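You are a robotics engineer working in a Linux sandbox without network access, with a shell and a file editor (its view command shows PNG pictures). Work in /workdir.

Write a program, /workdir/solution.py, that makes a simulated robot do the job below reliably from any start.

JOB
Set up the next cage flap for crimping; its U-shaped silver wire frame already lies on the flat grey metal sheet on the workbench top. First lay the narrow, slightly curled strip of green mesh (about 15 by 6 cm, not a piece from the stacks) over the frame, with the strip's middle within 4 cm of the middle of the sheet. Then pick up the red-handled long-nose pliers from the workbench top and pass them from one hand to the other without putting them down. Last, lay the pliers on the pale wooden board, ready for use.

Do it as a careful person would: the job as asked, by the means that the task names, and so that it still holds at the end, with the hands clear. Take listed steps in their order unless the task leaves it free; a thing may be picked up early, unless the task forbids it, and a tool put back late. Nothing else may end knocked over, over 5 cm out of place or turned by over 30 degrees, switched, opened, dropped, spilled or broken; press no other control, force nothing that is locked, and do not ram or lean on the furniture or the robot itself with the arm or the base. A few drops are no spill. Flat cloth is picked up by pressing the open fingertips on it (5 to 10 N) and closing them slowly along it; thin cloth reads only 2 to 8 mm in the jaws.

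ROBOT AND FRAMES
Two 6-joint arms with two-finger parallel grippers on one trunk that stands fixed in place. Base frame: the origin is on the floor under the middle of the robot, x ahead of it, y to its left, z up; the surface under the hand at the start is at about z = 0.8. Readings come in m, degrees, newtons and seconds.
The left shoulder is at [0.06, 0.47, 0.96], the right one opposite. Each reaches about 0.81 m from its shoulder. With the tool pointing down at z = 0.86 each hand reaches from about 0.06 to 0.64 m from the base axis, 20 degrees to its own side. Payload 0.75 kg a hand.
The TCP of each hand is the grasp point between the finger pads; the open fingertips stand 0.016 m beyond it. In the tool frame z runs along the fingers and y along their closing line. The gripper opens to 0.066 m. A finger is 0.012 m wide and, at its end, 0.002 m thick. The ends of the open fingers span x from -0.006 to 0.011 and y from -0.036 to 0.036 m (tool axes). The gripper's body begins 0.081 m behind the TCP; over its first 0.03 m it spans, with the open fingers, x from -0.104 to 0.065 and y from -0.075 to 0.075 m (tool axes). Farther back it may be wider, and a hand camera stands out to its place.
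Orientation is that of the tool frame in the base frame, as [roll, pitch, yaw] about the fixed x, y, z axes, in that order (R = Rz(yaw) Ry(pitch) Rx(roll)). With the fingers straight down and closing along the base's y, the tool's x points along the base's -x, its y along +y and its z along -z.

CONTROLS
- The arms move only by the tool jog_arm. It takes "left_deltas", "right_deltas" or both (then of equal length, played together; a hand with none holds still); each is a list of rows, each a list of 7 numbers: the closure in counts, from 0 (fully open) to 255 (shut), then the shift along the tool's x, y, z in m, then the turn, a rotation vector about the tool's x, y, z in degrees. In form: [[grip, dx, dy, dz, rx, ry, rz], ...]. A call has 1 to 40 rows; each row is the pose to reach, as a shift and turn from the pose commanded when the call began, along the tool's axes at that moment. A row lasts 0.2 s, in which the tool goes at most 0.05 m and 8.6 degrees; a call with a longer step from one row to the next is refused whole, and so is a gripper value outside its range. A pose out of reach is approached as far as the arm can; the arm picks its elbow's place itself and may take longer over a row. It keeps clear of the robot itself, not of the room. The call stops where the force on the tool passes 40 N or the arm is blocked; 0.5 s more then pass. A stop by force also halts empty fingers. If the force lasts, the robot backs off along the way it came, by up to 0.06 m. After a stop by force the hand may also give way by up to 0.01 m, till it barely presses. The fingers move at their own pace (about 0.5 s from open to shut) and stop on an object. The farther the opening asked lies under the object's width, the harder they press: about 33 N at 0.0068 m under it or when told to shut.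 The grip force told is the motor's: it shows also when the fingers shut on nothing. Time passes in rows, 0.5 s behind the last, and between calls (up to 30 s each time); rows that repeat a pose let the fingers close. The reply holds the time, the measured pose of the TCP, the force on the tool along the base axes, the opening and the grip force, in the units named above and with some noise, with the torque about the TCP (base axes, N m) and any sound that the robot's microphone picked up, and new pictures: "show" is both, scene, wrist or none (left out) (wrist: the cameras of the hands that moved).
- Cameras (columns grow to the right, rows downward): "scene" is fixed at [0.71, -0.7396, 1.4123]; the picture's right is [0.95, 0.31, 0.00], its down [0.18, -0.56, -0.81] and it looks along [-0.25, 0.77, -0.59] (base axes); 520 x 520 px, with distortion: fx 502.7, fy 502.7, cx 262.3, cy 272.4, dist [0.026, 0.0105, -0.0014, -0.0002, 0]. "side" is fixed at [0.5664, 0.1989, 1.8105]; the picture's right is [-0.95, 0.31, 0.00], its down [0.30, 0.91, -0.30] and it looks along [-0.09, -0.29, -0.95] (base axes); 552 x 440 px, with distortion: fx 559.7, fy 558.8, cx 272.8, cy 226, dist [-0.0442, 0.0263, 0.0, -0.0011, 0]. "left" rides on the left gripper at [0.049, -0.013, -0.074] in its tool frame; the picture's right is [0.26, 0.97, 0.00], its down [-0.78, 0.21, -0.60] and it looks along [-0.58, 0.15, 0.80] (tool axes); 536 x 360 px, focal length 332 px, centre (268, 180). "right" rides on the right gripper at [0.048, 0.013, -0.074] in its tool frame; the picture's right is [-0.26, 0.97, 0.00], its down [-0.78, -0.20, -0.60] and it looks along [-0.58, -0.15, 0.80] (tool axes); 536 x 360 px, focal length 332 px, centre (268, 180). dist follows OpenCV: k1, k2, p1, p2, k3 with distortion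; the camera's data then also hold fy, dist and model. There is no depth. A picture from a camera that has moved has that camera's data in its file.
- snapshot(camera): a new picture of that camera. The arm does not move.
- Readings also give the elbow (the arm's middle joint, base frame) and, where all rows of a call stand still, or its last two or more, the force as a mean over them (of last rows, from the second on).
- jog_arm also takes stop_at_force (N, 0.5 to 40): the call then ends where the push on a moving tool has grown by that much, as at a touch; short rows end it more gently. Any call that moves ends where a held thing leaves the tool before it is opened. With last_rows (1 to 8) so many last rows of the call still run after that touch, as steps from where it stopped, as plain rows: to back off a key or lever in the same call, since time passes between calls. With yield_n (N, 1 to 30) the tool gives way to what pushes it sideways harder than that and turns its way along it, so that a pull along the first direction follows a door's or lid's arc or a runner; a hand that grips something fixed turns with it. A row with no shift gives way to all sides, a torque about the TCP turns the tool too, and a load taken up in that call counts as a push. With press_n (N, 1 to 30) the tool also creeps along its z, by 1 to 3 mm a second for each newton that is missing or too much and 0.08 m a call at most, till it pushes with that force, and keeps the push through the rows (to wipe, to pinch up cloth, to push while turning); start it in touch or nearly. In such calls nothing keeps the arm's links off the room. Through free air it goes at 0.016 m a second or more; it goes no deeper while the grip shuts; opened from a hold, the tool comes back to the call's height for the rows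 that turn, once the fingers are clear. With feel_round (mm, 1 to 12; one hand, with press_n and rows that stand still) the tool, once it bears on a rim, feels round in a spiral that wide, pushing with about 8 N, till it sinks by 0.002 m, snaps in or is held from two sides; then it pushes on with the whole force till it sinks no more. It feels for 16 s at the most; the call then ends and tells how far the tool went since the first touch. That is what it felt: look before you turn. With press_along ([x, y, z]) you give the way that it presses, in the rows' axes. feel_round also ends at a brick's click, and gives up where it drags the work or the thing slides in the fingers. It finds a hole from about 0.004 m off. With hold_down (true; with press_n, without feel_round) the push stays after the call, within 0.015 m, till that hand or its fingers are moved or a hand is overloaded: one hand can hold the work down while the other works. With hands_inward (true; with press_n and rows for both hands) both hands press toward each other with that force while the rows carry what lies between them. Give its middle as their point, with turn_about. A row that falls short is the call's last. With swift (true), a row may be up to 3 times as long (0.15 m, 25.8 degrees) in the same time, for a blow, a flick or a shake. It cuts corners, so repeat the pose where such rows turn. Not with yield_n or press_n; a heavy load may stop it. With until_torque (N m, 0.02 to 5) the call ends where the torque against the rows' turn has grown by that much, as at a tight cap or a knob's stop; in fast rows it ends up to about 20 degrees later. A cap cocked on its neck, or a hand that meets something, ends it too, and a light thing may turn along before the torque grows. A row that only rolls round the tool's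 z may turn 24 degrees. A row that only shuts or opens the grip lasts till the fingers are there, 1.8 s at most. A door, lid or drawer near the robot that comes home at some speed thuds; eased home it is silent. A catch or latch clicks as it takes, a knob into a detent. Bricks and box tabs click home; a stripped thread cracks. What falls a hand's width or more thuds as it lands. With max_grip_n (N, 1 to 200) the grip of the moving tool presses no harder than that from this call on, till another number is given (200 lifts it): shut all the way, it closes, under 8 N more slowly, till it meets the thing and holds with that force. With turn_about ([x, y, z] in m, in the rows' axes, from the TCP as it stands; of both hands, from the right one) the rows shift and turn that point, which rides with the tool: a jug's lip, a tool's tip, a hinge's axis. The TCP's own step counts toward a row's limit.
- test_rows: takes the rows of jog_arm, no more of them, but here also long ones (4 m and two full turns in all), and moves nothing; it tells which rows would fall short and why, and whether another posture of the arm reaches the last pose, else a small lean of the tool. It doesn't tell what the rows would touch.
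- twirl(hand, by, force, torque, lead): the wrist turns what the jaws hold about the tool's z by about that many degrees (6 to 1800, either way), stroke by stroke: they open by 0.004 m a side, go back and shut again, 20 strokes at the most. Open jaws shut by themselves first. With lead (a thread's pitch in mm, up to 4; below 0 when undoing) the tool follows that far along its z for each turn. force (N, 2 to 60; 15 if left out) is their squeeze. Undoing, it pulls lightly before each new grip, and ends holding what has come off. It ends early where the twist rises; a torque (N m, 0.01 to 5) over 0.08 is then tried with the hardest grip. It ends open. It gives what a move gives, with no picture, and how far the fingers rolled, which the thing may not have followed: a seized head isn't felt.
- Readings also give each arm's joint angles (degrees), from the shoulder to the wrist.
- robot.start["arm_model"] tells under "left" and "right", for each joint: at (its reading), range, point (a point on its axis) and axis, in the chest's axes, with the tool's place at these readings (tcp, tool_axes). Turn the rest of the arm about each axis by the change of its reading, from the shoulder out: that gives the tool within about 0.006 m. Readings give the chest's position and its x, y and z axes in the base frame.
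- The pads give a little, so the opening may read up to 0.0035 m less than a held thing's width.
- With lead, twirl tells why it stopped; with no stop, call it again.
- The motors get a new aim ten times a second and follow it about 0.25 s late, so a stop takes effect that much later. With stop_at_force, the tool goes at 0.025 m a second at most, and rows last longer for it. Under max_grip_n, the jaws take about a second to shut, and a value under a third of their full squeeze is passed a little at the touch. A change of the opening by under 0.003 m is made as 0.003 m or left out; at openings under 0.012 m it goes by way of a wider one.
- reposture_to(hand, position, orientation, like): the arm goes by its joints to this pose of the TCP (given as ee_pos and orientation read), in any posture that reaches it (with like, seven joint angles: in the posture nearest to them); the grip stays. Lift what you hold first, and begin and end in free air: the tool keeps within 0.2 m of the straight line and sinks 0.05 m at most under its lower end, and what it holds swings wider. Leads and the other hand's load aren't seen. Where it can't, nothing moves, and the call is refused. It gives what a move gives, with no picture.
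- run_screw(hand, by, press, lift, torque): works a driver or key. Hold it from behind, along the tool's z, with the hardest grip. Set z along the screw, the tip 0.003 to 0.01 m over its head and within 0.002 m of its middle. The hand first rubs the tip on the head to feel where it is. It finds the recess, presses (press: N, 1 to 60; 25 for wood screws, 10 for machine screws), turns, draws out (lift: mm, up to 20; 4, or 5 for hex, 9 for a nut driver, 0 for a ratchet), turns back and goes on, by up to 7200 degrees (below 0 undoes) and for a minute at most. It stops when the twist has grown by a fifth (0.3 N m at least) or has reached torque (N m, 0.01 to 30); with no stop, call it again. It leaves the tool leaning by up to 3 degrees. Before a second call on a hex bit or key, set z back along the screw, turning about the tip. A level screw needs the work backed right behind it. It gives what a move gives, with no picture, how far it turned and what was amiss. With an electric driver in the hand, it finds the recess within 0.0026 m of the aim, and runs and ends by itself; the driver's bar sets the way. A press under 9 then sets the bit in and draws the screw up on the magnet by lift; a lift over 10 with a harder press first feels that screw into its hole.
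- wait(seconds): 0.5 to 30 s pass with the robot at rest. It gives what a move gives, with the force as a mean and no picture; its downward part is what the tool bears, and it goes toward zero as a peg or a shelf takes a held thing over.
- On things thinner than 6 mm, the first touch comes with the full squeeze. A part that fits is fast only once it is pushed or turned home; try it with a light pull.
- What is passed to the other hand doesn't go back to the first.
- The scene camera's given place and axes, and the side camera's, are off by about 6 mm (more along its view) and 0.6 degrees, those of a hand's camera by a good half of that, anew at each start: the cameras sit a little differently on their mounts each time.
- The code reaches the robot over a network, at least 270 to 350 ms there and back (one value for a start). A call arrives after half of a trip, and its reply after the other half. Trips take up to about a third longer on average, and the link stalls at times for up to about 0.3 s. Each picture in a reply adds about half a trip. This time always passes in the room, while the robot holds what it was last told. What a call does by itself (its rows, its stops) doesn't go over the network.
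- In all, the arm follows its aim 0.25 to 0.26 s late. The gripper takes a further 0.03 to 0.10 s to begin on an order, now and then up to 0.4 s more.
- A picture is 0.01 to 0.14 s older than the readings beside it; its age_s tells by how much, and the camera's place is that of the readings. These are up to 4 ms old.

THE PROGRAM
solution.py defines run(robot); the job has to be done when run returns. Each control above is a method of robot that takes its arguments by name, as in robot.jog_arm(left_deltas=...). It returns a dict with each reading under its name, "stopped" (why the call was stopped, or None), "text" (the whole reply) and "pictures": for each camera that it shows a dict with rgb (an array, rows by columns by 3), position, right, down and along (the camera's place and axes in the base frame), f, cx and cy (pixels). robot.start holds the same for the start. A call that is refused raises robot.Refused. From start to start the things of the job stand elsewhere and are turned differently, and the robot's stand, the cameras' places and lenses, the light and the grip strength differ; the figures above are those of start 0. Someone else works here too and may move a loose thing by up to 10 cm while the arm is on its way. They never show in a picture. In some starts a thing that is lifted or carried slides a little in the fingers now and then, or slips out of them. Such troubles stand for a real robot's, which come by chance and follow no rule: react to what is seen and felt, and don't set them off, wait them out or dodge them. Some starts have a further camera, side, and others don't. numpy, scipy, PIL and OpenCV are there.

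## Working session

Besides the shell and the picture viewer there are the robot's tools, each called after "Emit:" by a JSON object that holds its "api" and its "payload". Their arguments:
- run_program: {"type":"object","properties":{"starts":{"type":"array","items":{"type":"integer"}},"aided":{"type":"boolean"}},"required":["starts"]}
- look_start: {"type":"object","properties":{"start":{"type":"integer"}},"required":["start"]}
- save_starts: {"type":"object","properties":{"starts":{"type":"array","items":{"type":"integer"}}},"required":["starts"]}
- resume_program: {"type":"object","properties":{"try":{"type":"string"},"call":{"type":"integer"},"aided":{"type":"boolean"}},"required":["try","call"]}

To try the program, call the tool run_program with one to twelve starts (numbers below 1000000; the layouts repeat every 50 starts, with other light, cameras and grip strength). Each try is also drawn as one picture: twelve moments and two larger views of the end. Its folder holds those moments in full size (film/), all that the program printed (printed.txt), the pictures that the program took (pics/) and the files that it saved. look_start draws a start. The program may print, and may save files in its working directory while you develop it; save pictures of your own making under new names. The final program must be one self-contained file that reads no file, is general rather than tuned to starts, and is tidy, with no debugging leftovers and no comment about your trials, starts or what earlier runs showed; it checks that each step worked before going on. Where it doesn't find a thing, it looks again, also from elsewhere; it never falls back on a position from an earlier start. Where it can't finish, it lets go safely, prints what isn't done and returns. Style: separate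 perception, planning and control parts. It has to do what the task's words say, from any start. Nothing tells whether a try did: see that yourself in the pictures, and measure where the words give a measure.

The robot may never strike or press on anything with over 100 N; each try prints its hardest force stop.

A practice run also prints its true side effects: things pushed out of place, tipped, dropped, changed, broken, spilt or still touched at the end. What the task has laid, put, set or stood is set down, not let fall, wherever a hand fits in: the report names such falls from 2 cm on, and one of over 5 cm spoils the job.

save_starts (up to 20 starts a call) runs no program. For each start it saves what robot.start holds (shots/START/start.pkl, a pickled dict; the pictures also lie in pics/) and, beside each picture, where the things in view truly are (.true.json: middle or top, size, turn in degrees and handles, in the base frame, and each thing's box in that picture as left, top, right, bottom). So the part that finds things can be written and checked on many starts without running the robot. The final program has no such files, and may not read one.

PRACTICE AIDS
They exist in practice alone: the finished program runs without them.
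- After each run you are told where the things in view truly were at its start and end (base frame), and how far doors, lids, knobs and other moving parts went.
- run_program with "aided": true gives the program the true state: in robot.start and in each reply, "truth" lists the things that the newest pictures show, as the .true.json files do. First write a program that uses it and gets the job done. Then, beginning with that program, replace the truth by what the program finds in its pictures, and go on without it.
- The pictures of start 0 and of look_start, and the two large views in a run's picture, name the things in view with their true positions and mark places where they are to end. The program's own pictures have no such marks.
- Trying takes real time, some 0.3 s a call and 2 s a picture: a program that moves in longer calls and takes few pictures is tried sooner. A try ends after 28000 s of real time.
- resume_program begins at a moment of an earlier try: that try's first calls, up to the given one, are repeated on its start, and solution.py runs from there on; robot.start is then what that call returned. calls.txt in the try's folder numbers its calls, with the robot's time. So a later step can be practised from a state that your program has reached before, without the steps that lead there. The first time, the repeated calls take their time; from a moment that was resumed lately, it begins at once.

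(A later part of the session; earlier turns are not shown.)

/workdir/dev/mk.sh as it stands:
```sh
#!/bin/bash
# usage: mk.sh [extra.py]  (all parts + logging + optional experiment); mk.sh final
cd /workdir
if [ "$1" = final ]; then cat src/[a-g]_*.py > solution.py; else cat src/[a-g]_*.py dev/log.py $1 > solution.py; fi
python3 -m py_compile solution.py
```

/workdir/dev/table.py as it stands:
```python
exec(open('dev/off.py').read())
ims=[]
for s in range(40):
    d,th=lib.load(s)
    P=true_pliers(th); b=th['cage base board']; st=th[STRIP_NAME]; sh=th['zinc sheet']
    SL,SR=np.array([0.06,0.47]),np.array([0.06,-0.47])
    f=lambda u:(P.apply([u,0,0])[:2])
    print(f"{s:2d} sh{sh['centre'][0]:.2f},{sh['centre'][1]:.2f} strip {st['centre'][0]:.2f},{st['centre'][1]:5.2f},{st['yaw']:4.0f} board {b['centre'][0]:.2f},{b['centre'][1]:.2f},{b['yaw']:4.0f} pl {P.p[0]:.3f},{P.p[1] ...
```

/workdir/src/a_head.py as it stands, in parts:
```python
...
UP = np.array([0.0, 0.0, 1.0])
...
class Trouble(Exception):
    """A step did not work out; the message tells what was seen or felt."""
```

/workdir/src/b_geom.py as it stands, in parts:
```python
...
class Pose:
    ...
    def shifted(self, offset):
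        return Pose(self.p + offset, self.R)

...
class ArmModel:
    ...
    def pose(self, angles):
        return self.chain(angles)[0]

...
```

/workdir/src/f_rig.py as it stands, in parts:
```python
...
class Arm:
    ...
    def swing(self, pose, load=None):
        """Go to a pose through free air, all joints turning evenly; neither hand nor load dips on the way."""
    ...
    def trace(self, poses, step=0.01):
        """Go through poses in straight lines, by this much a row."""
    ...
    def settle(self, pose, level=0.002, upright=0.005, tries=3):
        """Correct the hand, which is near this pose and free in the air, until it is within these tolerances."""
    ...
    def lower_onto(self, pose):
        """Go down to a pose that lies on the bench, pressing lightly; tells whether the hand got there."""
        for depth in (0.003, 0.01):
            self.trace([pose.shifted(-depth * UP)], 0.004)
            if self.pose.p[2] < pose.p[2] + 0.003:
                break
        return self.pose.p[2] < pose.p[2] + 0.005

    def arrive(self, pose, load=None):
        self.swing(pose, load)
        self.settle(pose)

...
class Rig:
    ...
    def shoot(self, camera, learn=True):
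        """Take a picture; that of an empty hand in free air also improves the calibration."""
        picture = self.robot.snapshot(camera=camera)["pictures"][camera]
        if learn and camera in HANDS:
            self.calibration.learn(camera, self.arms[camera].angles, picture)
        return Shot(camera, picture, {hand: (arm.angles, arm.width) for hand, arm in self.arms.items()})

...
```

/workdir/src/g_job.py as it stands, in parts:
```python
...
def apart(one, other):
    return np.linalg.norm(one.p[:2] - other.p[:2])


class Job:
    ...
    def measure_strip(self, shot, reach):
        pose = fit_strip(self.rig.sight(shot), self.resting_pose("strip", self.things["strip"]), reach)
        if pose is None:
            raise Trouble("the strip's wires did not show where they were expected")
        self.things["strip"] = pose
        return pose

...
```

```bash
cd /workdir; cat src/g_job.py; cat dev/log.py
```

```text
# ======================================================================================
# Control: the job, step by step
# ======================================================================================

# Poses for looking over the bench, as x, y, z, yaw and tilt; the further ones are for a second look.
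ROUNDS = {"left": [(0.30, 0.30, 1.05, -90, -5), (0.40, 0.10, 1.0, 60, 0), (0.52, 0.15, 0.98, -40, 25),
                   (0.22, 0.18, 1.08, 0, -10)],
          "right": [(0.24, -0.03, 1.0, 0, -10), (0.37, -0.15, 1.0, 90, -10), (0.38, -0.10, 1.0, -70, 0),
                    (0.54, -0.14, 0.98, 35, 25)]}
FURTHER_ROUNDS = {"left": [(0.42, 0.30, 1.04, 0, 10), (0.45, 0.12, 1.02, -20, 5), (0.28, 0.10, 1.0, -110, -10)],
                  "right": [(0.40, -0.25, 1.06, 0, 10), (0.45, -0.10, 1.02, 20, 5), (0.28, -0.10, 1.0, 110, -10)]}
RESTS = {"left": (0.22, 0.38, 1.08, 0, -10), "right": (0.24, -0.33, 1.08, 0, -10)}
VIEW_DISTANCES = {"sheet": 0.33, "board": 0.3, "strip": 0.22, "pliers": 0.2}
STRIP_SQUEEZE, FULL_SQUEEZE = 6, 200
HANDLE_WIDTHS = (0.007, 0.016)


def tool_pose(x, y, z, yaw, tilt):
    return Pose(np.array([x, y, z]), tool_axes(yaw, tilt))


def apart(one, other):
    return np.linalg.norm(one.p[:2] - other.p[:2])


class Job:
    """Does the steps in their order; each is checked, and tried anew from a fresh look if it fails."""

    def __init__(self, robot):
        self.rig = Rig(robot)
        self.arms = self.rig.arms
        self.things, self.clutter = {}, None
        self.loads = {}
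        self.resting = set()
        self.first_hand = self.second_hand = None
        self.to_do = ["lay the strip over the frame", "pass the pliers from hand to hand", "lay the pliers on the board"]

    def planner(self, moving=None):
        return Planner(self.rig.calibration, self.things, self.clutter, moving)

    # ---- Hands -------------------------------------------------------------------------

    def rest(self, hand):
        """Take an empty hand up and out of the way."""
        arm = self.arms[hand]
        if hand not in self.resting:
            if arm.pose.p[2] < BENCH_Z + 0.09:
                self.back_off(arm)
            arm.swing(tool_pose(*RESTS[hand]))
            self.resting.add(hand)
        if arm.closure:
            arm.open_to(FULL_OPENING)

    def use(self, hand):
        """This hand's arm, with the other hand out of its way."""
        self.rest(OTHER[hand])
        self.resting.discard(hand)
        return self.arms[hand]

    @staticmethod
    def back_off(arm):
        """Draw the fingers up, and then back along themselves."""
        pose = arm.pose
        arm.trace([pose.shifted(0.012 * UP - 0.01 * pose.R[:, 2]), pose.shifted(0.04 * UP - 0.04 * pose.R[:, 2])], 0.008)

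    def let_go(self, arm):
        opening = self.loads.pop(arm.hand)[2]
        arm.open_to(opening)
        self.back_off(arm)
        arm.open_to(FULL_OPENING)

    def grasp(self, arm, name, hold, opening, force, widths):
        """Shut the fingers on a thing and check that it is as wide as it should be."""
        self.loads[arm.hand] = (name, hold, opening, widths)
        width = arm.squeeze(force)
        if not widths[0] < width < widths[1]:
            self.let_go(arm)
            raise Trouble(f"the {arm.hand} hand read {width * 1000:.0f} mm on the {name}")

    def check_hold(self, arm):
        name, _, _, widths = self.loads[arm.hand]
        if not widths[0] < arm.width < widths[1]:
            raise Trouble(f"the {name} shifted in the {arm.hand} hand, which reads {arm.width * 1000:.0f} mm")

    def carry(self, arm, goal):
        """Take the held thing to a pose in the air."""
        name, hold, _, _ = self.loads[arm.hand]
        self.things[name] = goal
        arm.arrive(goal @ hold, hold.inverse().apply(STRIP_POINTS if name == "strip" else PLIERS_POINTS))
        self.check_hold(arm)

    def set_down(self, arm, goal):
        """Lower the held thing till it rests in this pose, and let go of it."""
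        name, hold, _, _ = self.loads[arm.hand]
        self.things[name] = goal
        above = (goal @ hold).shifted(0.012 * UP)
        arm.trace([above], 0.008)
        arm.settle(above, 0.003, 0.004, 2)
        arm.trace([(goal @ hold).shifted(-0.002 * UP)], 0.004)
        self.let_go(arm)

    def recover(self):
        """Set down whatever is held where it is, and take both hands away."""
        if len(self.loads) == 2:
            self.let_go(self.arms[OTHER[self.second_hand or OTHER[self.first_hand]]])
        for hand, (name, hold, _, _) in list(self.loads.items()):
            arm = self.arms[hand]
            here = arm.pose @ hold.inverse()
            self.things[name] = self.resting_pose(name, here)
            if arm.width > 0.001:
                self.set_down(arm, self.things[name])
            else:
                self.let_go(arm)
        for hand in sorted(HANDS, key=lambda hand: hand == self.first_hand):
            self.rest(hand)

    def persist(self, step, tries):
        """Repeat a step until it tells that it is done."""
        reason = "it took too many moves"
        for _ in range(tries):
            try:
                if step():
                    return
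            except Trouble as trouble:
                reason = str(trouble)
                print(f"Trying again: {reason}.")
                self.withdraw()
        raise Trouble(reason)

    def withdraw(self):
        for _ in range(4):
            try:
                return self.recover()
            except Trouble as trouble:
                print(f"While withdrawing, {trouble}.")

    # ---- Looking -----------------------------------------------------------------------

    def look_round(self, rounds):
        shots = []
        for hand in HANDS:
            arm = self.use(hand)
            for place in rounds[hand]:
                arm.swing(tool_pose(*place))
                shots.append(self.rig.shoot(hand))
            self.rest(hand)
            shots.append(self.rig.shoot(hand))
        return shots + [self.rig.shoot(camera) for camera in self.rig.room_cameras]

    def note(self, name, sights, near=None):
        """Look for a thing in these sights and keep its pose; tells whether it is there."""
        pose, score = PATTERNS[name].search(sights, near)
        if score > PATTERNS[name].enough:
            self.things[name] = pose
        return score > PATTERNS[name].enough

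    def survey(self):
        """Calibrate the hands and find the things of the job and what else stands about."""
        shots = [self.rig.shoot(hand) for hand in HANDS]
        for rounds in (ROUNDS, FURTHER_ROUNDS):
            shots += self.look_round(rounds)
            for hand in HANDS:
                self.rig.calibration.learn_tips(hand, [shot.picture for shot in shots if shot.camera == hand])
            sights = self.rig.sights(shots)
            missing = [name for name in PATTERNS if not self.note(name, sights)]
            if not missing:
                self.clutter = clutter_heights(sights, self.things)
                return True
        raise Trouble(f"no {' and no '.join(missing)} could be seen")

    def search_everywhere(self, name):
        for hand in HANDS:
            self.rest(hand)
        if not self.note(name, self.rig.room_sights(), self.things[name].p):
            if not any(self.note(name, self.rig.sights(self.look_round(rounds))) for rounds in (ROUNDS, FURTHER_ROUNDS)):
                raise Trouble(f"the {name} could not be seen")

    def inspect(self, hand, name):
        """Look at a thing from above, following it if it has moved; gives the shot that shows it."""
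        for _ in range(4):
            last = self.things[name]
            middle = last.apply(HANDLES_MIDDLE if name == "pliers" else np.zeros(3))
            self.use(hand).swing(self.planner().viewpoint(hand, middle, VIEW_DISTANCES[name]))
            shot = self.rig.shoot(hand)
            if not self.note(name, [self.rig.sight(shot)], middle):
                self.search_everywhere(name)
            elif apart(self.things[name], last) < 0.035:
                return shot
        raise Trouble(f"the {hand} hand's camera did not find the {name}")

    def has_moved(self, name, hand):
        """Look whether the sheet or the board is still in its place, and note its new one if not."""
        sights = self.rig.room_sights() + [self.rig.sight(self.rig.shoot(hand, learn=False))]
        pose, score = PATTERNS[name].search(sights, self.things[name].p)
        if score < PATTERNS[name].match(sights, self.things[name], 0.015, 0.0015, (-3.0, 0.0, 3.0))[1] + 0.1:
            return False
        self.things[name] = pose
        return True

    def resting_pose(self, name, pose):
        """The pose in which a thing would lie level on what is under it."""
        middle = pose.apply(PLIERS_MIDDLE if name == "pliers" else np.zeros(3))
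        support = max(height * (covers(self.things[base], size, middle) > 0) for base, size, height in
                      (("sheet", SHEET_SIZE, 0.004), ("board", BOARD_SIZE, BOARD_HEIGHT)))
        return flat_pose(*pose.p[:2], BENCH_Z + support + (PLIERS if name == "pliers" else STRIP_WIRES).height, pose.yaw)

    def measure_strip(self, shot, reach):
        pose = fit_strip(self.rig.sight(shot), self.resting_pose("strip", self.things["strip"]), reach)
        if pose is None:
            raise Trouble("the strip's wires did not show where they were expected")
        self.things["strip"] = pose
        return pose

    def measure_pliers(self, shots):
        guess = self.resting_pose("pliers", self.things["pliers"])
        pose = fit_pliers(self.rig.sights(shots), guess, (0.008, 0.008, 0.001), (1.0, 1.0, 6.0))
        if pose is None:
            raise Trouble("the pliers' handles did not show where they were expected")
        self.things["pliers"] = self.resting_pose("pliers", pose)
        return self.things["pliers"]

    # ---- The strip ---------------------------------------------------------------------

    def strip_goal(self):
        """Where the strip covers most of the frame, close to the sheet's middle."""
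        sight = self.rig.sight(self.inspect("right", "sheet"))
        goal = COVERED_WIRE.match([sight], self.things["sheet"], 0.011, 0.0015, np.arange(-12.0, 12.1, 3.0))[0]
        return self.things["sheet"].inverse() @ self.resting_pose("strip", goal)

    def take_strip(self, arm, hold):
        """Come down over the strip, lining the fingers up with its edges, and grip it."""
        for height, reach in ((0.05, 0.014), (0.02, 0.005), (0.02, 0.005)):
            arm.arrive((self.things["strip"] @ hold).shifted(height * UP))
            tool = self.measure_strip(self.rig.shoot(arm.hand), reach) @ hold
            if height < 0.03 and abs((arm.pose.p - tool.p) @ tool.R[:, 1]) < 0.001:
                break
        arm.trace([tool], 0.004)
        if arm.pose.p[2] > tool.p[2] + 0.005:
            raise Trouble("the fingers did not get down beside the strip")
        self.grasp(arm, "strip", hold, FULL_OPENING, STRIP_SQUEEZE, (0.052, 0.064))

    def move_strip(self):
        """Move the strip once; tells whether it then lies over the frame."""
        hand = self.planner("strip").strip_move(self.things["sheet"] @ self.strip_place)[0]
        self.measure_strip(self.inspect(hand, "strip"), 0.016)
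        chosen, hold, goal = self.planner("strip").strip_move(self.things["sheet"] @ self.strip_place)
        if chosen != hand:
            return False
        arm = self.arms[hand]
        self.take_strip(arm, hold)
        arm.trace([arm.pose.shifted(0.04 * UP)], 0.008)
        self.carry(arm, goal.shifted(0.03 * UP))
        on_sheet = self.things["sheet"].inverse() @ goal
        if self.has_moved("sheet", hand) and np.linalg.norm(on_sheet.p) < 0.04:
            goal = self.things["sheet"] @ on_sheet
            self.carry(arm, goal.shifted(0.03 * UP))
        self.set_down(arm, goal)
        return self.strip_is_laid()

    def strip_is_laid(self):
        sight = self.rig.sight(self.inspect("right", "sheet"))
        return self.note("strip", [sight], self.things["sheet"].p) and apart(self.things["strip"], self.things["sheet"]) < 0.03

    # ---- The pliers --------------------------------------------------------------------

    def take_pliers(self, grip, shot, widths):
        """Come down on the pliers as they lie, after a last look from close by, and grip them."""
        arm, before = self.arms[grip.hand], self.things["pliers"]
        direction = before.yaw + grip.site.direction + grip.skew
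        arm.swing(self.planner().viewpoint(grip.hand, before.apply(HANDLES_MIDDLE), 0.16, direction))
        tool = self.measure_pliers([shot, self.rig.shoot(grip.hand)]) @ grip.hold
        if apart(self.things["pliers"], before) > 0.012:
            raise Trouble("the pliers are not where they were")
        arm.open_to(grip.site.opening)
        arm.swing(tool.shifted(0.035 * UP - 0.01 * tool.R[:, 2]))
        arm.trace([tool.shifted(0.02 * UP)], 0.005)
        arm.settle(tool.shifted(0.02 * UP), 0.0018, 0.004)
        if not arm.lower_onto(tool):
            raise Trouble("the fingers did not get down beside the pliers")
        self.grasp(arm, "pliers", grip.hold, grip.site.opening, FULL_SQUEEZE, widths)

    def pick_pliers(self):
        """Pick the pliers up and give the grip, or bring them nearer to that and give None."""
        def plan():
            if self.second_hand:
                return self.planner().pliers_move({self.second_hand: 0}, to_pass=False)
            return self.planner().pliers_move({hand: 6 * (self.first_hand == OTHER[hand]) for hand in HANDS}, to_pass=True)

        hand = plan()[0].hand
        shot = self.inspect(hand, "pliers")
        self.measure_pliers([shot])
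        grip, way = plan()
        if grip.hand != hand:
            shot = self.inspect(grip.hand, "pliers")
            self.measure_pliers([shot])
        arm = self.arms[grip.hand]
        self.take_pliers(grip, shot, HANDLE_WIDTHS if way is None else (0.0015, 0.02))
        self.first_hand = grip.hand
        if way is None:
            arm.trace([arm.pose.shifted(0.05 * UP)], 0.008)
            self.check_hold(arm)
            return grip
        arm.trace([pose.shifted(0.003 * UP) for pose in way], 0.008)
        arm.trace([way[-1]], 0.004)
        self.things["pliers"] = self.resting_pose("pliers", arm.pose @ replace(grip, tilt=np.degrees(np.arccos(-way[-1].R[2, 2]))).hold.inverse())
        self.let_go(arm)
        return None

    def held_pliers(self, shots, guess):
        pose = fit_pliers(self.rig.sights(shots), guess, 0.008, 5.0)
        if pose is None:
            raise Trouble("the pliers' handles did not show in the other hand")
        return pose

    def pass_pliers(self):
        giving = self.pick_pliers()
        if giving is None:
            return False
        planner = self.planner()
        taking = planner.taking(giving)[1]
        giver, taker = self.arms[giving.hand], self.arms[taking.hand]
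        self.carry(giver, planner.meeting(giving, taking))
        self.resting.discard(taker.hand)
        pliers = giver.pose @ giving.hold.inverse()
        aslant = bearing((pliers @ taking.hold).R[:, 2]) * 0.4
        taker.swing(planner.viewpoint(taker.hand, pliers.apply(HANDLES_MIDDLE), 0.24, aslant))
        shots = [self.rig.shoot(taker.hand)]
        tool = self.held_pliers(shots, pliers) @ taking.hold
        taker.arrive(tool.shifted(-0.045 * tool.R[:, 2]))
        shots.append(self.rig.shoot(taker.hand))
        tool = self.held_pliers(shots, pliers) @ taking.hold
        if tool.R[:, 2] @ giver.pose.R[:, 2] > np.cos(np.radians(PASS_ANGLE - 8)):
            raise Trouble("the pliers hang too far askew for the other hand")
        taker.open_to(taking.site.opening)
        taker.trace([tool.shifted(-0.024 * tool.R[:, 2])], 0.005)
        taker.settle(tool.shifted(-0.024 * tool.R[:, 2]), 0.0015, 0.002)
        taker.trace([tool], 0.004)
        taker.settle(tool, 0.0025, 0.0025, 1)
        self.grasp(taker, "pliers", taking.hold, taking.site.opening, FULL_SQUEEZE, HANDLE_WIDTHS)
        self.second_hand, self.taking = taker.hand, taking
        self.let_go(giver)
        self.check_hold(taker)
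        return True

    def lay_pliers(self):
        """Lay the pliers on the board, picking them up again if they were lost; tells whether they lie there."""
        grip = self.taking if self.second_hand in self.loads else self.pick_pliers()
        if grip is None:
            return False
        arm = self.use(grip.hand)
        for _ in range(3):
            goal = self.planner().laying(grip)[1]
            if goal is None:
                raise Trouble("the board is out of reach")
            self.carry(arm, goal.shifted(0.03 * UP))
            if not self.has_moved("board", grip.hand):
                break
        self.set_down(arm, goal)
        return self.pliers_are_laid()

    def pliers_are_laid(self):
        shot = self.inspect(self.second_hand, "board")
        if not self.note("pliers", [self.rig.sight(shot)], self.things["pliers"].p):
            return False
        return covers(self.things["board"], BOARD_SIZE, self.measure_pliers([shot]).apply(PLIERS_POINTS)).min() > -0.005

    # ---- The whole job -----------------------------------------------------------------

    def do(self):
        self.persist(self.survey, 2)
        self.strip_place = self.strip_goal()
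        for step, tries in ((self.move_strip, 7), (self.pass_pliers, 10), (self.lay_pliers, 7)):
            self.persist(step, tries)
            self.to_do.pop(0)


def run(robot):
    job = Job(robot)
    try:
        job.do()
        print("Done: the strip lies over the frame, and the pliers changed hands and lie on the board.")
    except Trouble as trouble:
        print(f"Not done: {'; '.join(job.to_do)}. In the end {trouble}.")
    job.withdraw()


# ---- development logging ----
import pickle,traceback
np.set_printoptions(suppress=True,linewidth=200,precision=1)
NOTES=[]
def note(*a):
    NOTES.append(' '.join(str(x) for x in a))
class Logged:
    def __init__(s,robot):
        s._r=robot; s.start=robot.start; s.Refused=robot.Refused; s.log=[('start',{},robot.start)]
    def __getattr__(s,name):
        def f(**kw):
            r=getattr(s._r,name)(**kw); s.log.append((name,kw,r))
            odd=[l for l in r['text'].split('\n') if l!='taken' and not l.startswith(('left_','right_','time_s','chest','left joints allow','right joints allow'))]
            if odd: note('   !',len(s.log)-1,name,odd)
            return r
        return f
    def save(s): pickle.dump(s.log,open('log.pkl','wb'))
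def fmt(x):
    if isinstance(x,Pose): return f'({x.p[0]:.3f},{x.p[1]:.3f},{x.p[2]:.3f} y{x.yaw:.0f} t{np.degrees(np.arccos(min(1,abs(x.R[2,2])))):.0f})'
    if isinstance(x,Grip): return f"[{x.hand[0]} {'END' if x.site==END else 'NECK' if x.site==NECK else (x.site.u,x.site.v)} t{x.tilt} k{x.skew}]"
    if isinstance(x,Arm): return x.hand[0]
    if isinstance(x,(float,np.floating)): return f'{x:.4g}'
    if isinstance(x,tuple): return '<'+' '.join(fmt(y) for y in x)+'>'
    if isinstance(x,list): return f'[{len(x)}]'
    if isinstance(x,(Shot,Sight,np.ndarray,dict)): return '.'
    return str(x)
LOG=[None]
def spy(cls,name,extra=None):
    f=getattr(cls,name)
    def g(self,*a,**k):
        try: r=f(self,*a,**k)
        except Trouble as e:
            note(len(LOG[0].log)-1,name,*map(fmt,a),'RAISED',e); raise
        note(len(LOG[0].log)-1,name,*map(fmt,a),'->',fmt(r),extra(self,*a) if extra else ''); return r
    setattr(cls,name,g)
def _e(arm,pose):
    h=arm.pose; return f"err {pose.R.T@(h.p-pose.p)*1e3} dz {(h.p-pose.p)[2]*1e3:.1f} {np.linalg.norm(rotvec(h.R@pose.R.T)):.1f} F {arm.rig.reply[arm.hand+'_ft_force']} e{arm.angles[2]:.0f} p{arm.angles[4]:.0f}"
spy(Arm,'trace',lambda s,p,*a:_e(s,p[-1])); spy(Arm,'swing',lambda s,p,*a:_e(s,p)); spy(Arm,'squeeze')
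spy(Pattern,'search',lambda s,*a:s.cue.__name__)
for n in ('strip_move','pliers_move','meeting'): spy(Planner,n)
for n in ('measure_strip','measure_pliers','held_pliers','has_moved','strip_is_laid','pliers_are_laid','set_down','search_everywhere'): spy(Job,n)
_run=run
def run(robot):
    robot=LOG[0]=Logged(robot)
    try: _run(robot)
    except Exception: print(traceback.format_exc()[-900:])
    finally:
        robot.save(); open('notes.txt','w').write('\n'.join(NOTES)+'\n')
```

```bash
cd /workdir; python3 - <<'E'
import re
p='src/g_job.py'; s=open(p).read()
s=s.replace('''        self.first_hand = self.second_hand = None
''','''        self.strip_place = None
        self.first_hand = self.second_hand = self.taking = None
''')
s=s.replace('''        for height, reach in ((0.05, 0.014), (0.02, 0.005), (0.02, 0.005)):
            arm.arrive((self.things["strip"] @ hold).shifted(height * UP))
            tool = self.measure_strip(self.rig.shoot(arm.hand), reach) @ hold
            if height < 0.03 and abs((arm.pose.p - tool.p) @ tool.R[:, 1]) < 0.001:
                break
        arm.trace([tool], 0.004)
        if arm.pose.p[2] > tool.p[2] + 0.005:
            raise Trouble("the fingers did not get down beside the strip")
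''','''        for height in (0.05, 0.02, 0.02, 0.02):
            before = self.things["strip"]
            arm.swing((before @ hold).shifted(height * UP))
            arm.settle((before @ hold).shifted(height * UP), 0.003 if height > 0.03 else 0.0012)
            tool = self.measure_strip(self.rig.shoot(arm.hand), (0.005, 0.03)) @ hold
            if apart(self.things["strip"], before) > 0.009:
                raise Trouble("the strip is not where it was")
            if height < 0.03 and abs((arm.pose.p - tool.p) @ tool.R[:, 1]) < 0.0012:
                break
        if not arm.lower_onto(tool.shifted(0.002 * UP)):
            raise Trouble("the fingers did not get down beside the strip")
''')
open(p,'w').write(s)
E
dev/mk.sh; python3 dev/table.py 2>/dev/null | head -50
```

```text
 0 sh0.46,-0.23 strip 0.48,-0.04,   1 board 0.33,0.16,  84 pl 0.751, 0.011, 156  L: 0.79 0.87 0.90 -170  R: 0.82 0.87 0.88  121 True
 1 sh0.41,-0.23 strip 0.37,-0.03, 165 board 0.31,0.22, -85 pl 0.676,-0.081,  68  L: 0.81 0.84 0.85  110  R: 0.77 0.69 0.67   36 True
 2 sh0.41,-0.18 strip 0.33, 0.02,  56 board 0.35,0.28,  82 pl 0.630, 0.052,  68  L: 0.70 0.72 0.73  104  R: 0.81 0.73 0.71   26 True
 3 sh0.41,-0.23 strip 0.36,-0.04,-129 board 0.35,0.19,  88 pl 0.606, 0.015, -62  L: 0.75 0.67 0.64  -22  R: 0.72 0.74 0.75 -104 True
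 4 sh0.41,-0.23 strip 0.32,-0.03,  64 board 0.35,0.19,  95 pl 0.594,-0.038,-178  L: 0.71 0.77 0.79 -134  R: 0.65 0.72 0.75  143 True
 5 sh0.41,-0.23 strip 0.35,-0.06, -39 board 0.29,0.15,  82 pl 0.552,-0.002,  75  L: 0.66 0.70 0.72  119  R: 0.72 0.64 0.62   31 True
 6 sh0.41,-0.18 strip 0.37,-0.02, 147 board 0.36,0.23, -86 pl 0.545, 0.050, 133  L: 0.60 0.68 0.72  174  R: 0.72 0.71 0.71   86 True
 7 sh0.46,-0.18 strip 0.34, 0.01,   7 board 0.40,0.23,  78 pl 0.645, 0.085,  99  L: 0.67 0.73 0.75  132  R: 0.83 0.78 0.77   55 True
 8 sh0.41,-0.18 strip 0.29,-0.02, 171 board 0.38,0.20,   0 pl 0.695, 0.065,-177  L: 0.72 0.79 0.81 -144  R: 0.79 0.86 0.89  143 True
 9 sh0.41,-0.23 strip 0.38,-0.06,  57 board 0.35,0.16,  96 pl 0.649,-0.030, 136  L: 0.73 0.82 0.85  176  R: 0.73 0.74 0.75   99 True
10 sh0.41,-0.23 strip 0.31,-0.04, 178 board 0.34,0.17, -74 pl 0.651, 0.016,   8  L: 0.78 0.72 0.70   46  R: 0.80 0.73 0.70  -31 True
11 sh0.41,-0.18 strip 0.39, 0.01, 122 board 0.35,0.24,  82 pl 0.698, 0.013, 129  L: 0.74 0.83 0.86  165  R: 0.80 0.80 0.81   92 True
12 sh0.41,-0.23 strip 0.33,-0.02,-134 board 0.31,0.21,-118 pl 0.659,-0.106,-167  L: 0.81 0.86 0.87 -123  R: 0.66 0.74 0.77  162 True
13 sh0.41,-0.28 strip 0.31,-0.08,-164 board 0.38,0.10,   0 pl 0.696,-0.054,-151  L: 0.81 0.84 0.85 -111  R: 0.71 0.80 0.83  176 True
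14 sh0.41,-0.18 strip 0.40,-0.05,   6 board 0.32,0.22,  73 pl 0.611, 0.019,-108  L: 0.73 0.70 0.69  -69  R: 0.70 0.77 0.80 -150 True
15 sh0.41,-0.23 strip 0.42,-0.02,   3 board 0.38,0.15,   0 pl 0.632,-0.052, 177  L: 0.74 0.81 0.83 -141  R: 0.67 0.74 0.77  141 True
16 sh0.46,-0.23 strip 0.38,-0.03, 145 board 0.43,0.15,   0 pl 0.561,-0.032,-135  L: 0.71 0.71 0.71  -90  R: 0.62 0.71 0.74 -176 True
17 sh0.46,-0.23 strip 0.36,-0.02,  34 board 0.43,0.15,   0 pl 0.721,-0.012,-153  L: 0.80 0.84 0.85 -117  R: 0.76 0.85 0.88  172 True
18 sh0.46,-0.18 strip 0.39,-0.01,  -8 board 0.34,0.26,  96 pl 0.582, 0.067,  81  L: 0.64 0.68 0.70  119  R: 0.79 0.71 0.69   35 True
19 sh0.41,-0.23 strip 0.35,-0.03, 163 board 0.38,0.15,   0 pl 0.683,-0.005,-151  L: 0.77 0.80 0.82 -114  R: 0.73 0.82 0.85  172 True
20 sh0.41,-0.18 strip 0.35, 0.01,  96 board 0.38,0.20,   0 pl 0.659,-0.028,   9  L: 0.81 0.75 0.73   49  R: 0.78 0.71 0.68  -27 True
21 sh0.41,-0.18 strip 0.37, 0.04,  94 board 0.38,0.20,   0 pl 0.555, 0.004,  25  L: 0.70 0.66 0.66   68  R: 0.73 0.64 0.61  -19 True
22 sh0.46,-0.23 strip 0.43,-0.03, 106 board 0.35,0.20, -68 pl 0.717,-0.025,-139  L: 0.81 0.83 0.84 -102  R: 0.75 0.84 0.87 -173 True
23 sh0.41,-0.23 strip 0.26,-0.05,  93 board 0.32,0.16,  86 pl 0.652,-0.065,-172  L: 0.77 0.83 0.85 -130  R: 0.68 0.76 0.78  154 True
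24 sh0.41,-0.23 strip 0.32,-0.07,-144 board 0.35,0.19, -97 pl 0.663,-0.025, -83  L: 0.81 0.75 0.73  -44  R: 0.73 0.77 0.79 -119 True
25 sh0.41,-0.28 strip 0.36,-0.06,  61 board 0.38,0.10,   0 pl 0.542,-0.054, 163  L: 0.67 0.75 0.78 -150  R: 0.61 0.66 0.68  122 True
26 sh0.41,-0.18 strip 0.36, 0.02, -76 board 0.31,0.29, -70 pl 0.545, 0.063,  11  L: 0.66 0.61 0.59   51  R: 0.76 0.69 0.66  -37 True
27 sh0.46,-0.23 strip 0.43,-0.05,  38 board 0.43,0.15,   0 pl 0.616,-0.075,-122  L: 0.79 0.77 0.77  -78  R: 0.64 0.72 0.75 -157 True
28 sh0.41,-0.23 strip 0.29,-0.03, -14 board 0.38,0.15,   0 pl 0.649,-0.073,-179  L: 0.77 0.83 0.86 -136  R: 0.67 0.75 0.77  147 True
29 sh0.46,-0.28 strip 0.38,-0.05,-147 board 0.43,0.10,   0 pl 0.743,-0.095,-175  L: 0.85 0.92 0.94 -135  R: 0.74 0.82 0.85  156 True
30 sh0.41,-0.23 strip 0.36,-0.01, 154 board 0.36,0.20,  95 pl 0.649,-0.132,-177  L: 0.81 0.87 0.89 -131  R: 0.64 0.72 0.75  153 True
31 sh0.41,-0.23 strip 0.29,-0.02,-114 board 0.38,0.15,   0 pl 0.588,-0.008, -92  L: 0.74 0.69 0.67  -50  R: 0.67 0.73 0.75 -133 True
32 sh0.41,-0.23 strip 0.39,-0.04, 102 board 0.30,0.20, -91 pl 0.591, 0.072, 100  L: 0.63 0.70 0.72  137  R: 0.79 0.73 0.72   54 True
33 sh0.41,-0.23 strip 0.34,-0.01, 130 board 0.34,0.22, 103 pl 0.566,-0.076, -26  L: 0.79 0.70 0.67   21  R: 0.66 0.62 0.61  -64 True
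34 sh0.41,-0.23 strip 0.34,-0.06,  22 board 0.33,0.16,  74 pl 0.650,-0.114, 134  L: 0.79 0.87 0.91  179  R: 0.68 0.70 0.71  103 True
35 sh0.41,-0.18 strip 0.49, 0.04,  88 board 0.31,0.24,-120 pl 0.626, 0.065, 172  L: 0.66 0.73 0.76 -152  R: 0.75 0.81 0.83  129 True
36 sh0.46,-0.23 strip 0.42,-0.06, -94 board 0.43,0.15,   0 pl 0.716,-0.041,-111  L: 0.85 0.82 0.81  -73  R: 0.75 0.82 0.85 -144 True
37 sh0.41,-0.28 strip 0.33,-0.12, -28 board 0.36,0.09, -89 pl 0.643,-0.099, -91  L: 0.85 0.79 0.77  -47  R: 0.67 0.72 0.74 -123 True
38 sh0.41,-0.18 strip 0.31,-0.01, 107 board 0.38,0.20,   0 pl 0.658,-0.068, 103  L: 0.77 0.84 0.87  145  R: 0.74 0.71 0.70   69 True
39 sh0.41,-0.23 strip 0.49,-0.07, -35 board 0.33,0.27,  70 pl 0.698,-0.006, -38  L: 0.84 0.75 0.72   -1  R: 0.80 0.78 0.77  -74 True
```

Emit:
{"api": "run_program", "payload": {"starts": [1,3,5]}}

```text
start 1: the program ran to its end; ended at 196 s after 91 calls; force stops 0; side effects: none; picture: runs/033_start1/film.png
truly, at the start (base frame, m): curled fifteen by six centimetre mesh panel middle [0.372, -0.031, 0.807], turned 165.0 degrees; zinc sheet middle [0.41, -0.23, 0.801], turned -90.0 degrees; long-nose pliers middle [0.676, -0.107, 0.807], turned 68.0 degrees; cage base board middle [0.308, 0.221, 0.807], turned -85.0 degrees; wire frame middle [0.451, -0.209, 0.803], turned -90.0 degrees; bottle cap middle [0.589, -0.431, 0.995], turned -70.0 degrees; long-nose pliers handle middle [0.646, -0.118, 0.807], turned to 0.0 degrees (shut 0.0, open 30.0); water bottle middle [0.589, -0.431, 0.899], turned -70.0 degrees; finished mesh flap middle [0.598, 0.294, 0.822], turned 138.0 degrees; finished mesh flap middle [0.597, 0.302, 0.829], turned 138.0 degrees; finished mesh flap middle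 [0.601, 0.296, 0.825], turned 137.0 degrees; finished mesh flap middle [0.602, 0.304, 0.836], turned 139.0 degrees; finished mesh flap middle [0.597, 0.306, 0.832], turned 134.0 degrees; finished mesh flap middle [0.594, 0.293, 0.812], turned 136.0 degrees; finished mesh flap middle [0.59, 0.299, 0.815], turned 135.0 degrees; finished mesh flap middle [0.592, 0.295, 0.808], turned 137.0 degrees
truly, at the end (base frame, m): curled fifteen by six centimetre mesh panel middle [0.403, -0.239, 0.81], turned -12.0 degrees; zinc sheet middle [0.41, -0.23, 0.801], turned -90.0 degrees; long-nose pliers middle [0.317, 0.221, 0.822], turned 81.0 degrees; cage base board middle [0.308, 0.221, 0.807], turned -85.0 degrees; long-nose pliers handle middle [0.291, 0.204, 0.822], turned to 0.4 degrees (shut 0.0, open 30.0); wire frame middle [0.451, -0.209, 0.803], turned -90.0 degrees; bottle cap middle [0.589, -0.431, 0.995], turned -70.0 degrees; water bottle middle [0.589, -0.431, 0.899], turned -70.0 degrees
truly, parts that move: long-nose pliers handle turns from 0 (shut) to 30 (open) degrees: 0 at the start, 0 to 0.4 on the way, 0.4 at the end; row of wire tips turns from 0 (shut) to 120 (open) degrees: -0 at the start, -0 to -0 on the way, -0 at the end
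Done: the strip lies over the frame, and the pliers changed hands and lie on the board.

start 3: the program ran to its end; ended at 613 s after 268 calls; force stops 0; side effects: none; picture: runs/033_start3/film.png
truly, at the start (base frame, m): curled fifteen by six centimetre mesh panel middle [0.357, -0.042, 0.807], turned -129.0 degrees; zinc sheet middle [0.41, -0.23, 0.801], turned -90.0 degrees; long-nose pliers middle [0.586, 0.032, 0.807], turned -62.0 degrees; cage base board middle [0.353, 0.192, 0.807], turned 88.0 degrees; wire frame middle [0.451, -0.209, 0.803], turned -90.0 degrees; bottle cap middle [0.589, -0.431, 0.995], turned -70.0 degrees; water bottle middle [0.589, -0.431, 0.899], turned -70.0 degrees; long-nose pliers handle middle [0.597, 0.061, 0.807], turned to 0.0 degrees (shut 0.0, open 30.0); finished mesh flap middle [0.598, 0.294, 0.822], turned 138.0 degrees; finished mesh flap middle [0.597, 0.302, 0.829], turned 138.0 degrees; finished mesh flap middle [0.601, 0.296, 0.825], turned 137.0 degrees; finished mesh flap middle [0.602, 0.304, 0.836], turned 139.0 degrees; finished mesh flap middle [0.597, 0.306, 0.832], turned 134.0 degrees; finished mesh flap middle [0.594, 0.293, 0.812], turned 136.0 degrees; finished mesh flap middle [0.59, 0.299, 0.815], turned 135.0 degrees; finished mesh flap middle [0.592, 0.295, 0.808], turned 137.0 degrees
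truly, at the end (base frame, m): curled fifteen by six centimetre mesh panel middle [0.403, -0.238, 0.81], turned 167.0 degrees; zinc sheet middle [0.41, -0.23, 0.801], turned -90.0 degrees; long-nose pliers middle [0.364, -0.024, 0.807], turned -93.0 degrees; cage base board middle [0.353, 0.192, 0.807], turned 88.0 degrees; wire frame middle [0.451, -0.209, 0.803], turned -90.0 degrees; bottle cap middle [0.589, -0.431, 0.995], turned -70.0 degrees; water bottle middle [0.589, -0.431, 0.899], turned -70.0 degrees
truly, parts that move: long-nose pliers handle turns from 0 (shut) to 30 (open) degrees: 0 at the start, 0 to 1 on the way, 0.8 at the end; row of wire ends turns from 0 (shut) to 100 (open) degrees: -0 at the start, -0 to -0 on the way, -0 at the end; row of wire tips turns from 0 (shut) to 120 (open) degrees: -0 at the start, -0 to -0 on the way, -0 at the end; row of wire ends turns from 0 (shut) to 100 (open) degrees: -0 at the start, -0 to -0 on the way, -0 at the end; row of wire tips turns from 0 (shut) to 120 (open) degrees: -0 at the start, -0 to -0 on the way, -0 at the end; row of wire ends turns from 0 (shut) to 100 (open) degrees: 0 at the start, 0 to 0 on the way, 0 at the end; row of wire tips turns from 0 (shut) to 120 (open) degrees: -0 at the start, -0 to -0 on the way, -0 at the end; row of wire ends turns from 0 (shut) to 100 (open) degrees: -0 at the start, -0 to -0 on the way, -0 at the end
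Trying again: the pliers' handles did not show in the other hand.
Trying again: the pliers' handles did not show in the other hand.
Trying again: the pliers' handles did not show in the other hand.
Trying again: the pliers' handles did not show in the other hand.
Trying again: the pliers' handles did not show in the other hand.
Trying again: the pliers' handles did not show in the other hand.
Trying again: the pliers' handles did not show in the other hand.
Trying again: the pliers' handles did not show in the other hand.
Trying again: the pliers' handles did not show in the other hand.
Trying again: the pliers' handles did not show in the other hand.
Not done: pass the pliers from hand to hand; lay the pliers on the board. In the end the pliers' handles did not show in the other hand.

start 5: the program ran to its end; ended at 184 s after 85 calls; force stops 0; side effects: none; picture: runs/033_start5/film.png
truly, at the start (base frame, m): curled fifteen by six centimetre mesh panel middle [0.353, -0.058, 0.807], turned -39.0 degrees; zinc sheet middle [0.41, -0.23, 0.801], turned -90.0 degrees; long-nose pliers middle [0.555, -0.028, 0.807], turned 75.0 degrees; cage base board middle [0.288, 0.152, 0.807], turned 82.0 degrees; wire frame middle [0.451, -0.209, 0.803], turned -90.0 degrees; bottle cap middle [0.589, -0.431, 0.995], turned -70.0 degrees; long-nose pliers handle middle [0.527, -0.042, 0.807], turned to 0.0 degrees (shut 0.0, open 30.0); water bottle middle [0.589, -0.431, 0.899], turned -70.0 degrees
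truly, at the end (base frame, m): curled fifteen by six centimetre mesh panel middle [0.405, -0.243, 0.81], turned 167.0 degrees; zinc sheet middle [0.41, -0.23, 0.801], turned -90.0 degrees; long-nose pliers middle [0.295, 0.149, 0.822], turned 82.0 degrees; cage base board middle [0.288, 0.152, 0.807], turned 82.0 degrees; long-nose pliers handle middle [0.268, 0.132, 0.822], turned to 0.7 degrees (shut 0.0, open 30.0); wire frame middle [0.451, -0.209, 0.803], turned -90.0 degrees; bottle cap middle [0.589, -0.431, 0.995], turned -70.0 degrees; water bottle middle [0.589, -0.431, 0.899], turned -70.0 degrees
truly, parts that move: long-nose pliers handle turns from 0 (shut) to 30 (open) degrees: 0 at the start, 0 to 0.7 on the way, 0.7 at the end; row of wire tips turns from 0 (shut) to 120 (open) degrees: -0 at the start, -0 to -0 on the way, -0 at the end
Done: the strip lies over the frame, and the pliers changed hands and lie on the board.
```

View /workdir/runs/033_start1/film.png

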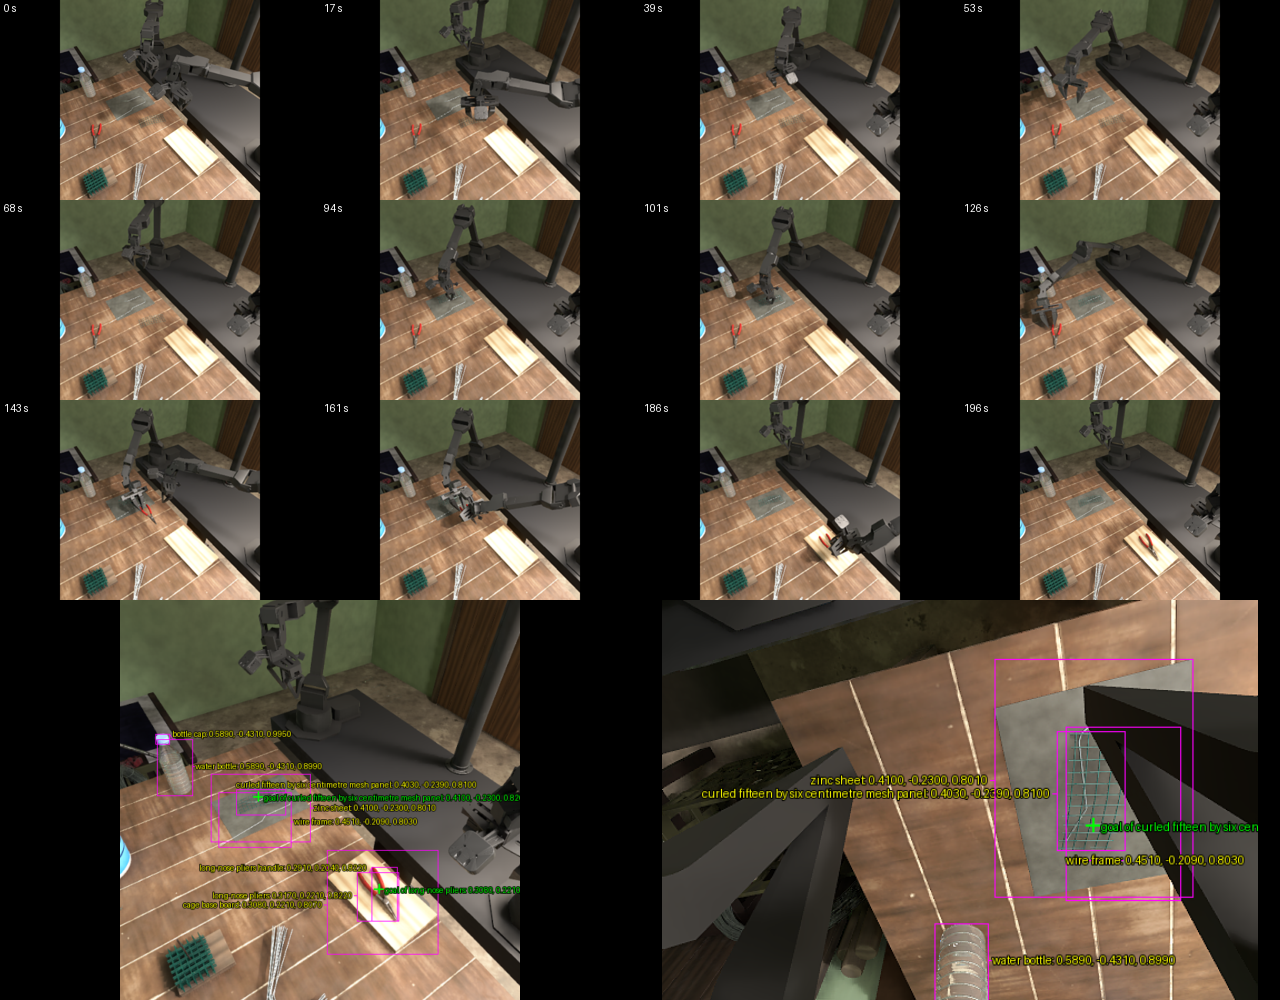

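```bash
cd /workdir; sed -n '20,75p' runs/033_start3/notes.txt | cut -c1-220; cat dev/sheet.py dev/off.py
```

```text
31 search [1] . -> <(0.365,-0.047,0.809 y53 t0) 0.8565> mesh_cue
31 measure_strip . 0.016 -> (0.367,-0.045,0.813 y52 t0) 
31 strip_move (0.414,-0.240,0.817 y-12 t0) -> <right (0.003,0.000,0.007 y180 t0) (0.414,-0.240,0.817 y-12 t0)> 
32 swing (0.368,-0.043,0.870 y-128 t0) -> None err [1.2 1.1 1.2] dz -1.2 0.5 F [-12.9, -15.2, 0.4] e55 p77
33 measure_strip . <0.005 0.03> -> (0.367,-0.045,0.813 y52 t0) 
34 swing (0.368,-0.043,0.840 y-128 t0) -> None err [-0.5  0.3  0.8] dz -0.8 0.3 F [2.4, 4.4, 4.9] e56 p73
35 measure_strip . <0.005 0.03> -> (0.368,-0.044,0.813 y52 t0) 
36 trace [1] 0.004 -> None err [-0.  -1.   0.4] dz -0.4 0.2 F [4.2, 4.3, 5.7] e57 p71
37 squeeze 6 -> 0.0605 
38 trace [1] 0.008 -> None err [1.1 0.3 8.8] dz -8.8 0.7 F [-1.6, -1.0, -8.3] e55 p75
39 swing (0.416,-0.241,0.854 y168 t0) . -> None err [-0.8  0.9  2.9] dz -2.9 0.6 F [13.4, 8.5, -3.5] e88 p61
42 search [3] . -> <(0.413,-0.233,0.802 y0 t0) 0.8149> sheet_cue
42 has_moved sheet right -> False 
43 trace [1] 0.008 -> None err [ 0.1 -1.   0.2] dz -0.2 0.3 F [2.8, 1.4, 5.7] e89 p58
44 trace [1] 0.004 -> None err [0.5 0.1 0.2] dz -0.2 0.8 F [3.7, 0.5, 5.7] e90 p56
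46 trace [2] 0.008 -> None err [ 1.8  0.7 -1. ] dz 1.0 0.4 F [-1.2, -0.1, -9.1] e85 p68
47 set_down r (0.414,-0.240,0.817 y-12 t0) -> None 
48 swing (0.318,-0.268,1.021 y-146 t0) -> None err [ 1.7  1.5 -2.7] dz 2.7 0.7 F [11.4, 9.1, 2.1] e93 p84
49 search [1] . -> <(0.420,-0.233,0.802 y0 t0) 0.7252> sheet_cue
49 search [1] . -> <(0.411,-0.240,0.809 y167 t0) 0.8601> mesh_cue
49 strip_is_laid -> True 
49 pliers_move . -> <[l END t38 k0.0] None> 
50 swing (0.240,-0.330,1.080 y180 t10) -> None err [ 1.9 -1.  -3.3] dz 3.6 0.7 F [8.5, 6.2, 2.4] e95 p104
51 swing (0.520,0.095,0.897 y142 t10) -> None err [ 4.   2.5 12.8] dz -13.3 1.6 F [-23.2, 20.3, -1.9] e36 p75
52 search [1] . -> <(0.602,0.011,0.807 y-60 t0) 0.9268> red_cue
52 measure_pliers [1] -> (0.598,0.013,0.807 y-62 t0) 
52 pliers_move . -> <[l END t38 k0.0] None> 
53 swing (0.533,0.109,0.891 y123 t10) -> None err [-0.5  0.5  5.9] dz -5.7 0.6 F [23.4, -18.8, 0.4] e36 p74
54 measure_pliers [2] -> (0.599,0.012,0.807 y-62 t0) 
56 swing (0.541,0.076,0.862 y123 t38) -> None err [ 5.3 -0.9  3.3] dz -5.9 1.2 F [20.3, -14.9, -4.8] e65 p31
57 trace [1] 0.005 -> None err [-0.8  0.7 -3. ] dz 2.9 0.2 F [-15.9, 13.1, 4.2] e64 p28
58 trace [1] 0.004 -> None err [-3.1  0.5  0.5] dz 1.5 0.6 F [-12.0, 8.7, 7.4] e64 p25
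59 squeeze 200 -> 0.0103 
60 trace [1] 0.008 -> None err [ 2.7 -1.1  2.2] dz -3.4 0.3 F [-2.6, 0.6, -11.0] e63 p30
60 meeting [l END t38 k0.0] [r NECK t51 k0.0] -> (0.360,-0.050,0.868 y-95 t0) 
61 swing (0.346,0.029,0.880 y90 t38) . -> None err [-5.5 -0.4 -1.5] dz 4.6 0.7 F [13.2, -14.2, -6.9] e88 p33
62 trace [1] 0.005 -> None err [-0.   0.2 -0.5] dz 0.4 0.3 F [1.4, -3.7, 4.4] e88 p34
63 swing (0.290,-0.033,0.996 y-140 t10) -> None err [ 2.1 -0.1  9.3] dz -9.5 1.4 F [-8.0, -14.8, -3.3] e63 p79
64 held_pliers [1] (0.360,-0.050,0.869 y-95 t0) RAISED the pliers' handles did not show in the other hand
65 trace [1] 0.008 -> None err [ 1.8  2.1 -0.5] dz -0.7 0.3 F [2.4, -3.7, 4.3] e90 p29
66 trace [1] 0.004 -> None err [-1.7  0.1 -0.4] dz 1.3 0.5 F [1.5, -0.3, 6.1] e90 p28
68 trace [2] 0.008 -> None err [-2.8 -1.3 -1.4] dz 2.8 0.5 F [9.9, -12.6, -7.0] e92 p34
69 set_down l (0.359,-0.049,0.807 y-95 t0) -> None 
70 swing (0.240,-0.330,1.080 y180 t10) -> None err [ 0.1 -0.2 -2.9] dz 2.9 1.1 F [9.6, 6.9, 3.8] e95 p104
71 swing (0.220,0.380,1.080 y180 t10) -> None err [ 2.4  2.1 -4.3] dz 4.7 1.8 F [10.3, -6.6, 7.9] e101 p103
71 pliers_move . -> <[l END t44 k0.0] None> 
72 swing (0.333,0.043,0.906 y124 t0) -> None err [ 2.6 -2.2  7.3] dz -7.3 0.8 F [-11.9, 19.2, -1.2] e59 p75
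73 search [1] . -> <(0.365,-0.049,0.807 y-92 t0) 0.9277> red_cue
73 measure_pliers [1] -> (0.363,-0.048,0.807 y-93 t0) 
73 pliers_move . -> <[l END t44 k0.0] None> 
74 swing (0.357,0.053,0.899 y92 t0) -> None err [-1.4  1.5 -1.3] dz 1.3 0.3 F [-14.5, 19.4, -1.6] e57 p76
75 measure_pliers [2] -> (0.363,-0.047,0.807 y-93 t0) 
77 swing (0.346,0.040,0.861 y92 t44) -> None err [ 1.  -0.8  2.4] dz -2.4 0.5 F [12.4, -13.2, -6.7] e95 p29
78 trace [1] 0.005 -> None err [ 0.5 -0.6 -0.3] dz -0.1 0.3 F [-9.8, 11.9, 5.6] e94 p28
79 trace [1] 0.004 -> None err [-3.   0.1  0. ] dz 2.1 0.4 F [-7.2, 9.0, 6.3] e94 p27
80 squeeze 200 -> 0.0106 
import sys,pickle; sys.path.insert(0,'/workdir/dev'); import lib,cv2,numpy as np
run=sys.argv[1]; sel=eval(sys.argv[2]); w=int(sys.argv[3]) if len(sys.argv)>3 else 3
log=pickle.load(open(f'/workdir/runs/{run}/log.pkl','rb'))
P=[(i,c,p['rgb']) for i,(n,kw,r) in enumerate(log) for c,p in r['pictures'].items()]
if len(sys.argv)>4: P=[p for p in P if p[1] in sys.argv[4]]
print(len(P),[(i,c[:2]) for i,c,_ in P])
ims=[]
for k in (sel if not isinstance(sel,slice) else range(len(P))[sel]):
    i,c,im=P[k]; im=im.copy(); cv2.putText(im,f'{i} {c}',(5,18),0,0.6,(255,255,0),2); ims.append(im)
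lib.save('/workdir/m1.png',lib.grid(ims,w))
import pickle,sys,time,glob,json
sys.path.insert(0,'/workdir/dev'); import lib
exec(''.join(open(f).read() for f in sorted(glob.glob('/workdir/src/[a-e]_*.py'))))
np.set_printoptions(suppress=True,linewidth=200,precision=1)
def replay(run,upto=None,tips=True,tipto=24):
    run=glob.glob(f'/workdir/runs/{run}')[0]
    log=pickle.load(open(f'{run}/log.pkl','rb'));st=log[0][2]
    M={h:ArmModel(st,h) for h in HANDS};C=Calibration(st,M);last=st;sh=[]
    for i,(n,kw,r) in enumerate(log):
        if 'left_ee_pos' in r: last=r
        q={h:(M[h].from_readings(last[h+'_joint angles'],last[h+'_ee_pos']),last[h+'_width']) for h in HANDS}
        for c,p in r['pictures'].items():
            if c in HANDS and (upto is None or i<=upto): C.learn(c,q[c][0],p)
            sh.append((i,c,p,q))
    if tips:
        for h in HANDS: C.learn_tips(h,[p for i,c,p,q in sh if c==h and i<=tipto])
    fx={}
    V=[]
    for i,c,p,q in sh:
        if c in HANDS:
            o=[h for h in HANDS if h!=c][0]
            v=Sight(p,C.camera(c,q[c][0])[0],fingers(C.tool(c,q[c][0]),q[c][1])+arm_parts(C,o,*q[o])); v.tool=C.tool(c,q[c][0])
        else:
            if c not in fx: fx[c]=C.fixed_view(p).pose
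            v=Sight(p,fx[c],sum((arm_parts(C,h,*q[h]) for h in HANDS),[]))
        v.i,v.cam,v.truth=i,c,{t['name']:t for t in log[i][2].get('truth',[])};V.append(v)
    s=int(run.split('start')[1])%50
    th=lib.load(s)[1] if s<40 else {}
    return log,C,V,th
STRIP_NAME='curled fifteen by six centimetre mesh panel'
def true_pliers(th):
    t=th['long-nose pliers']; P=flat_pose(*t['centre'],t['yaw']); return flat_pose(*P.apply([0.024,0.0097,0]),t['yaw'])
```

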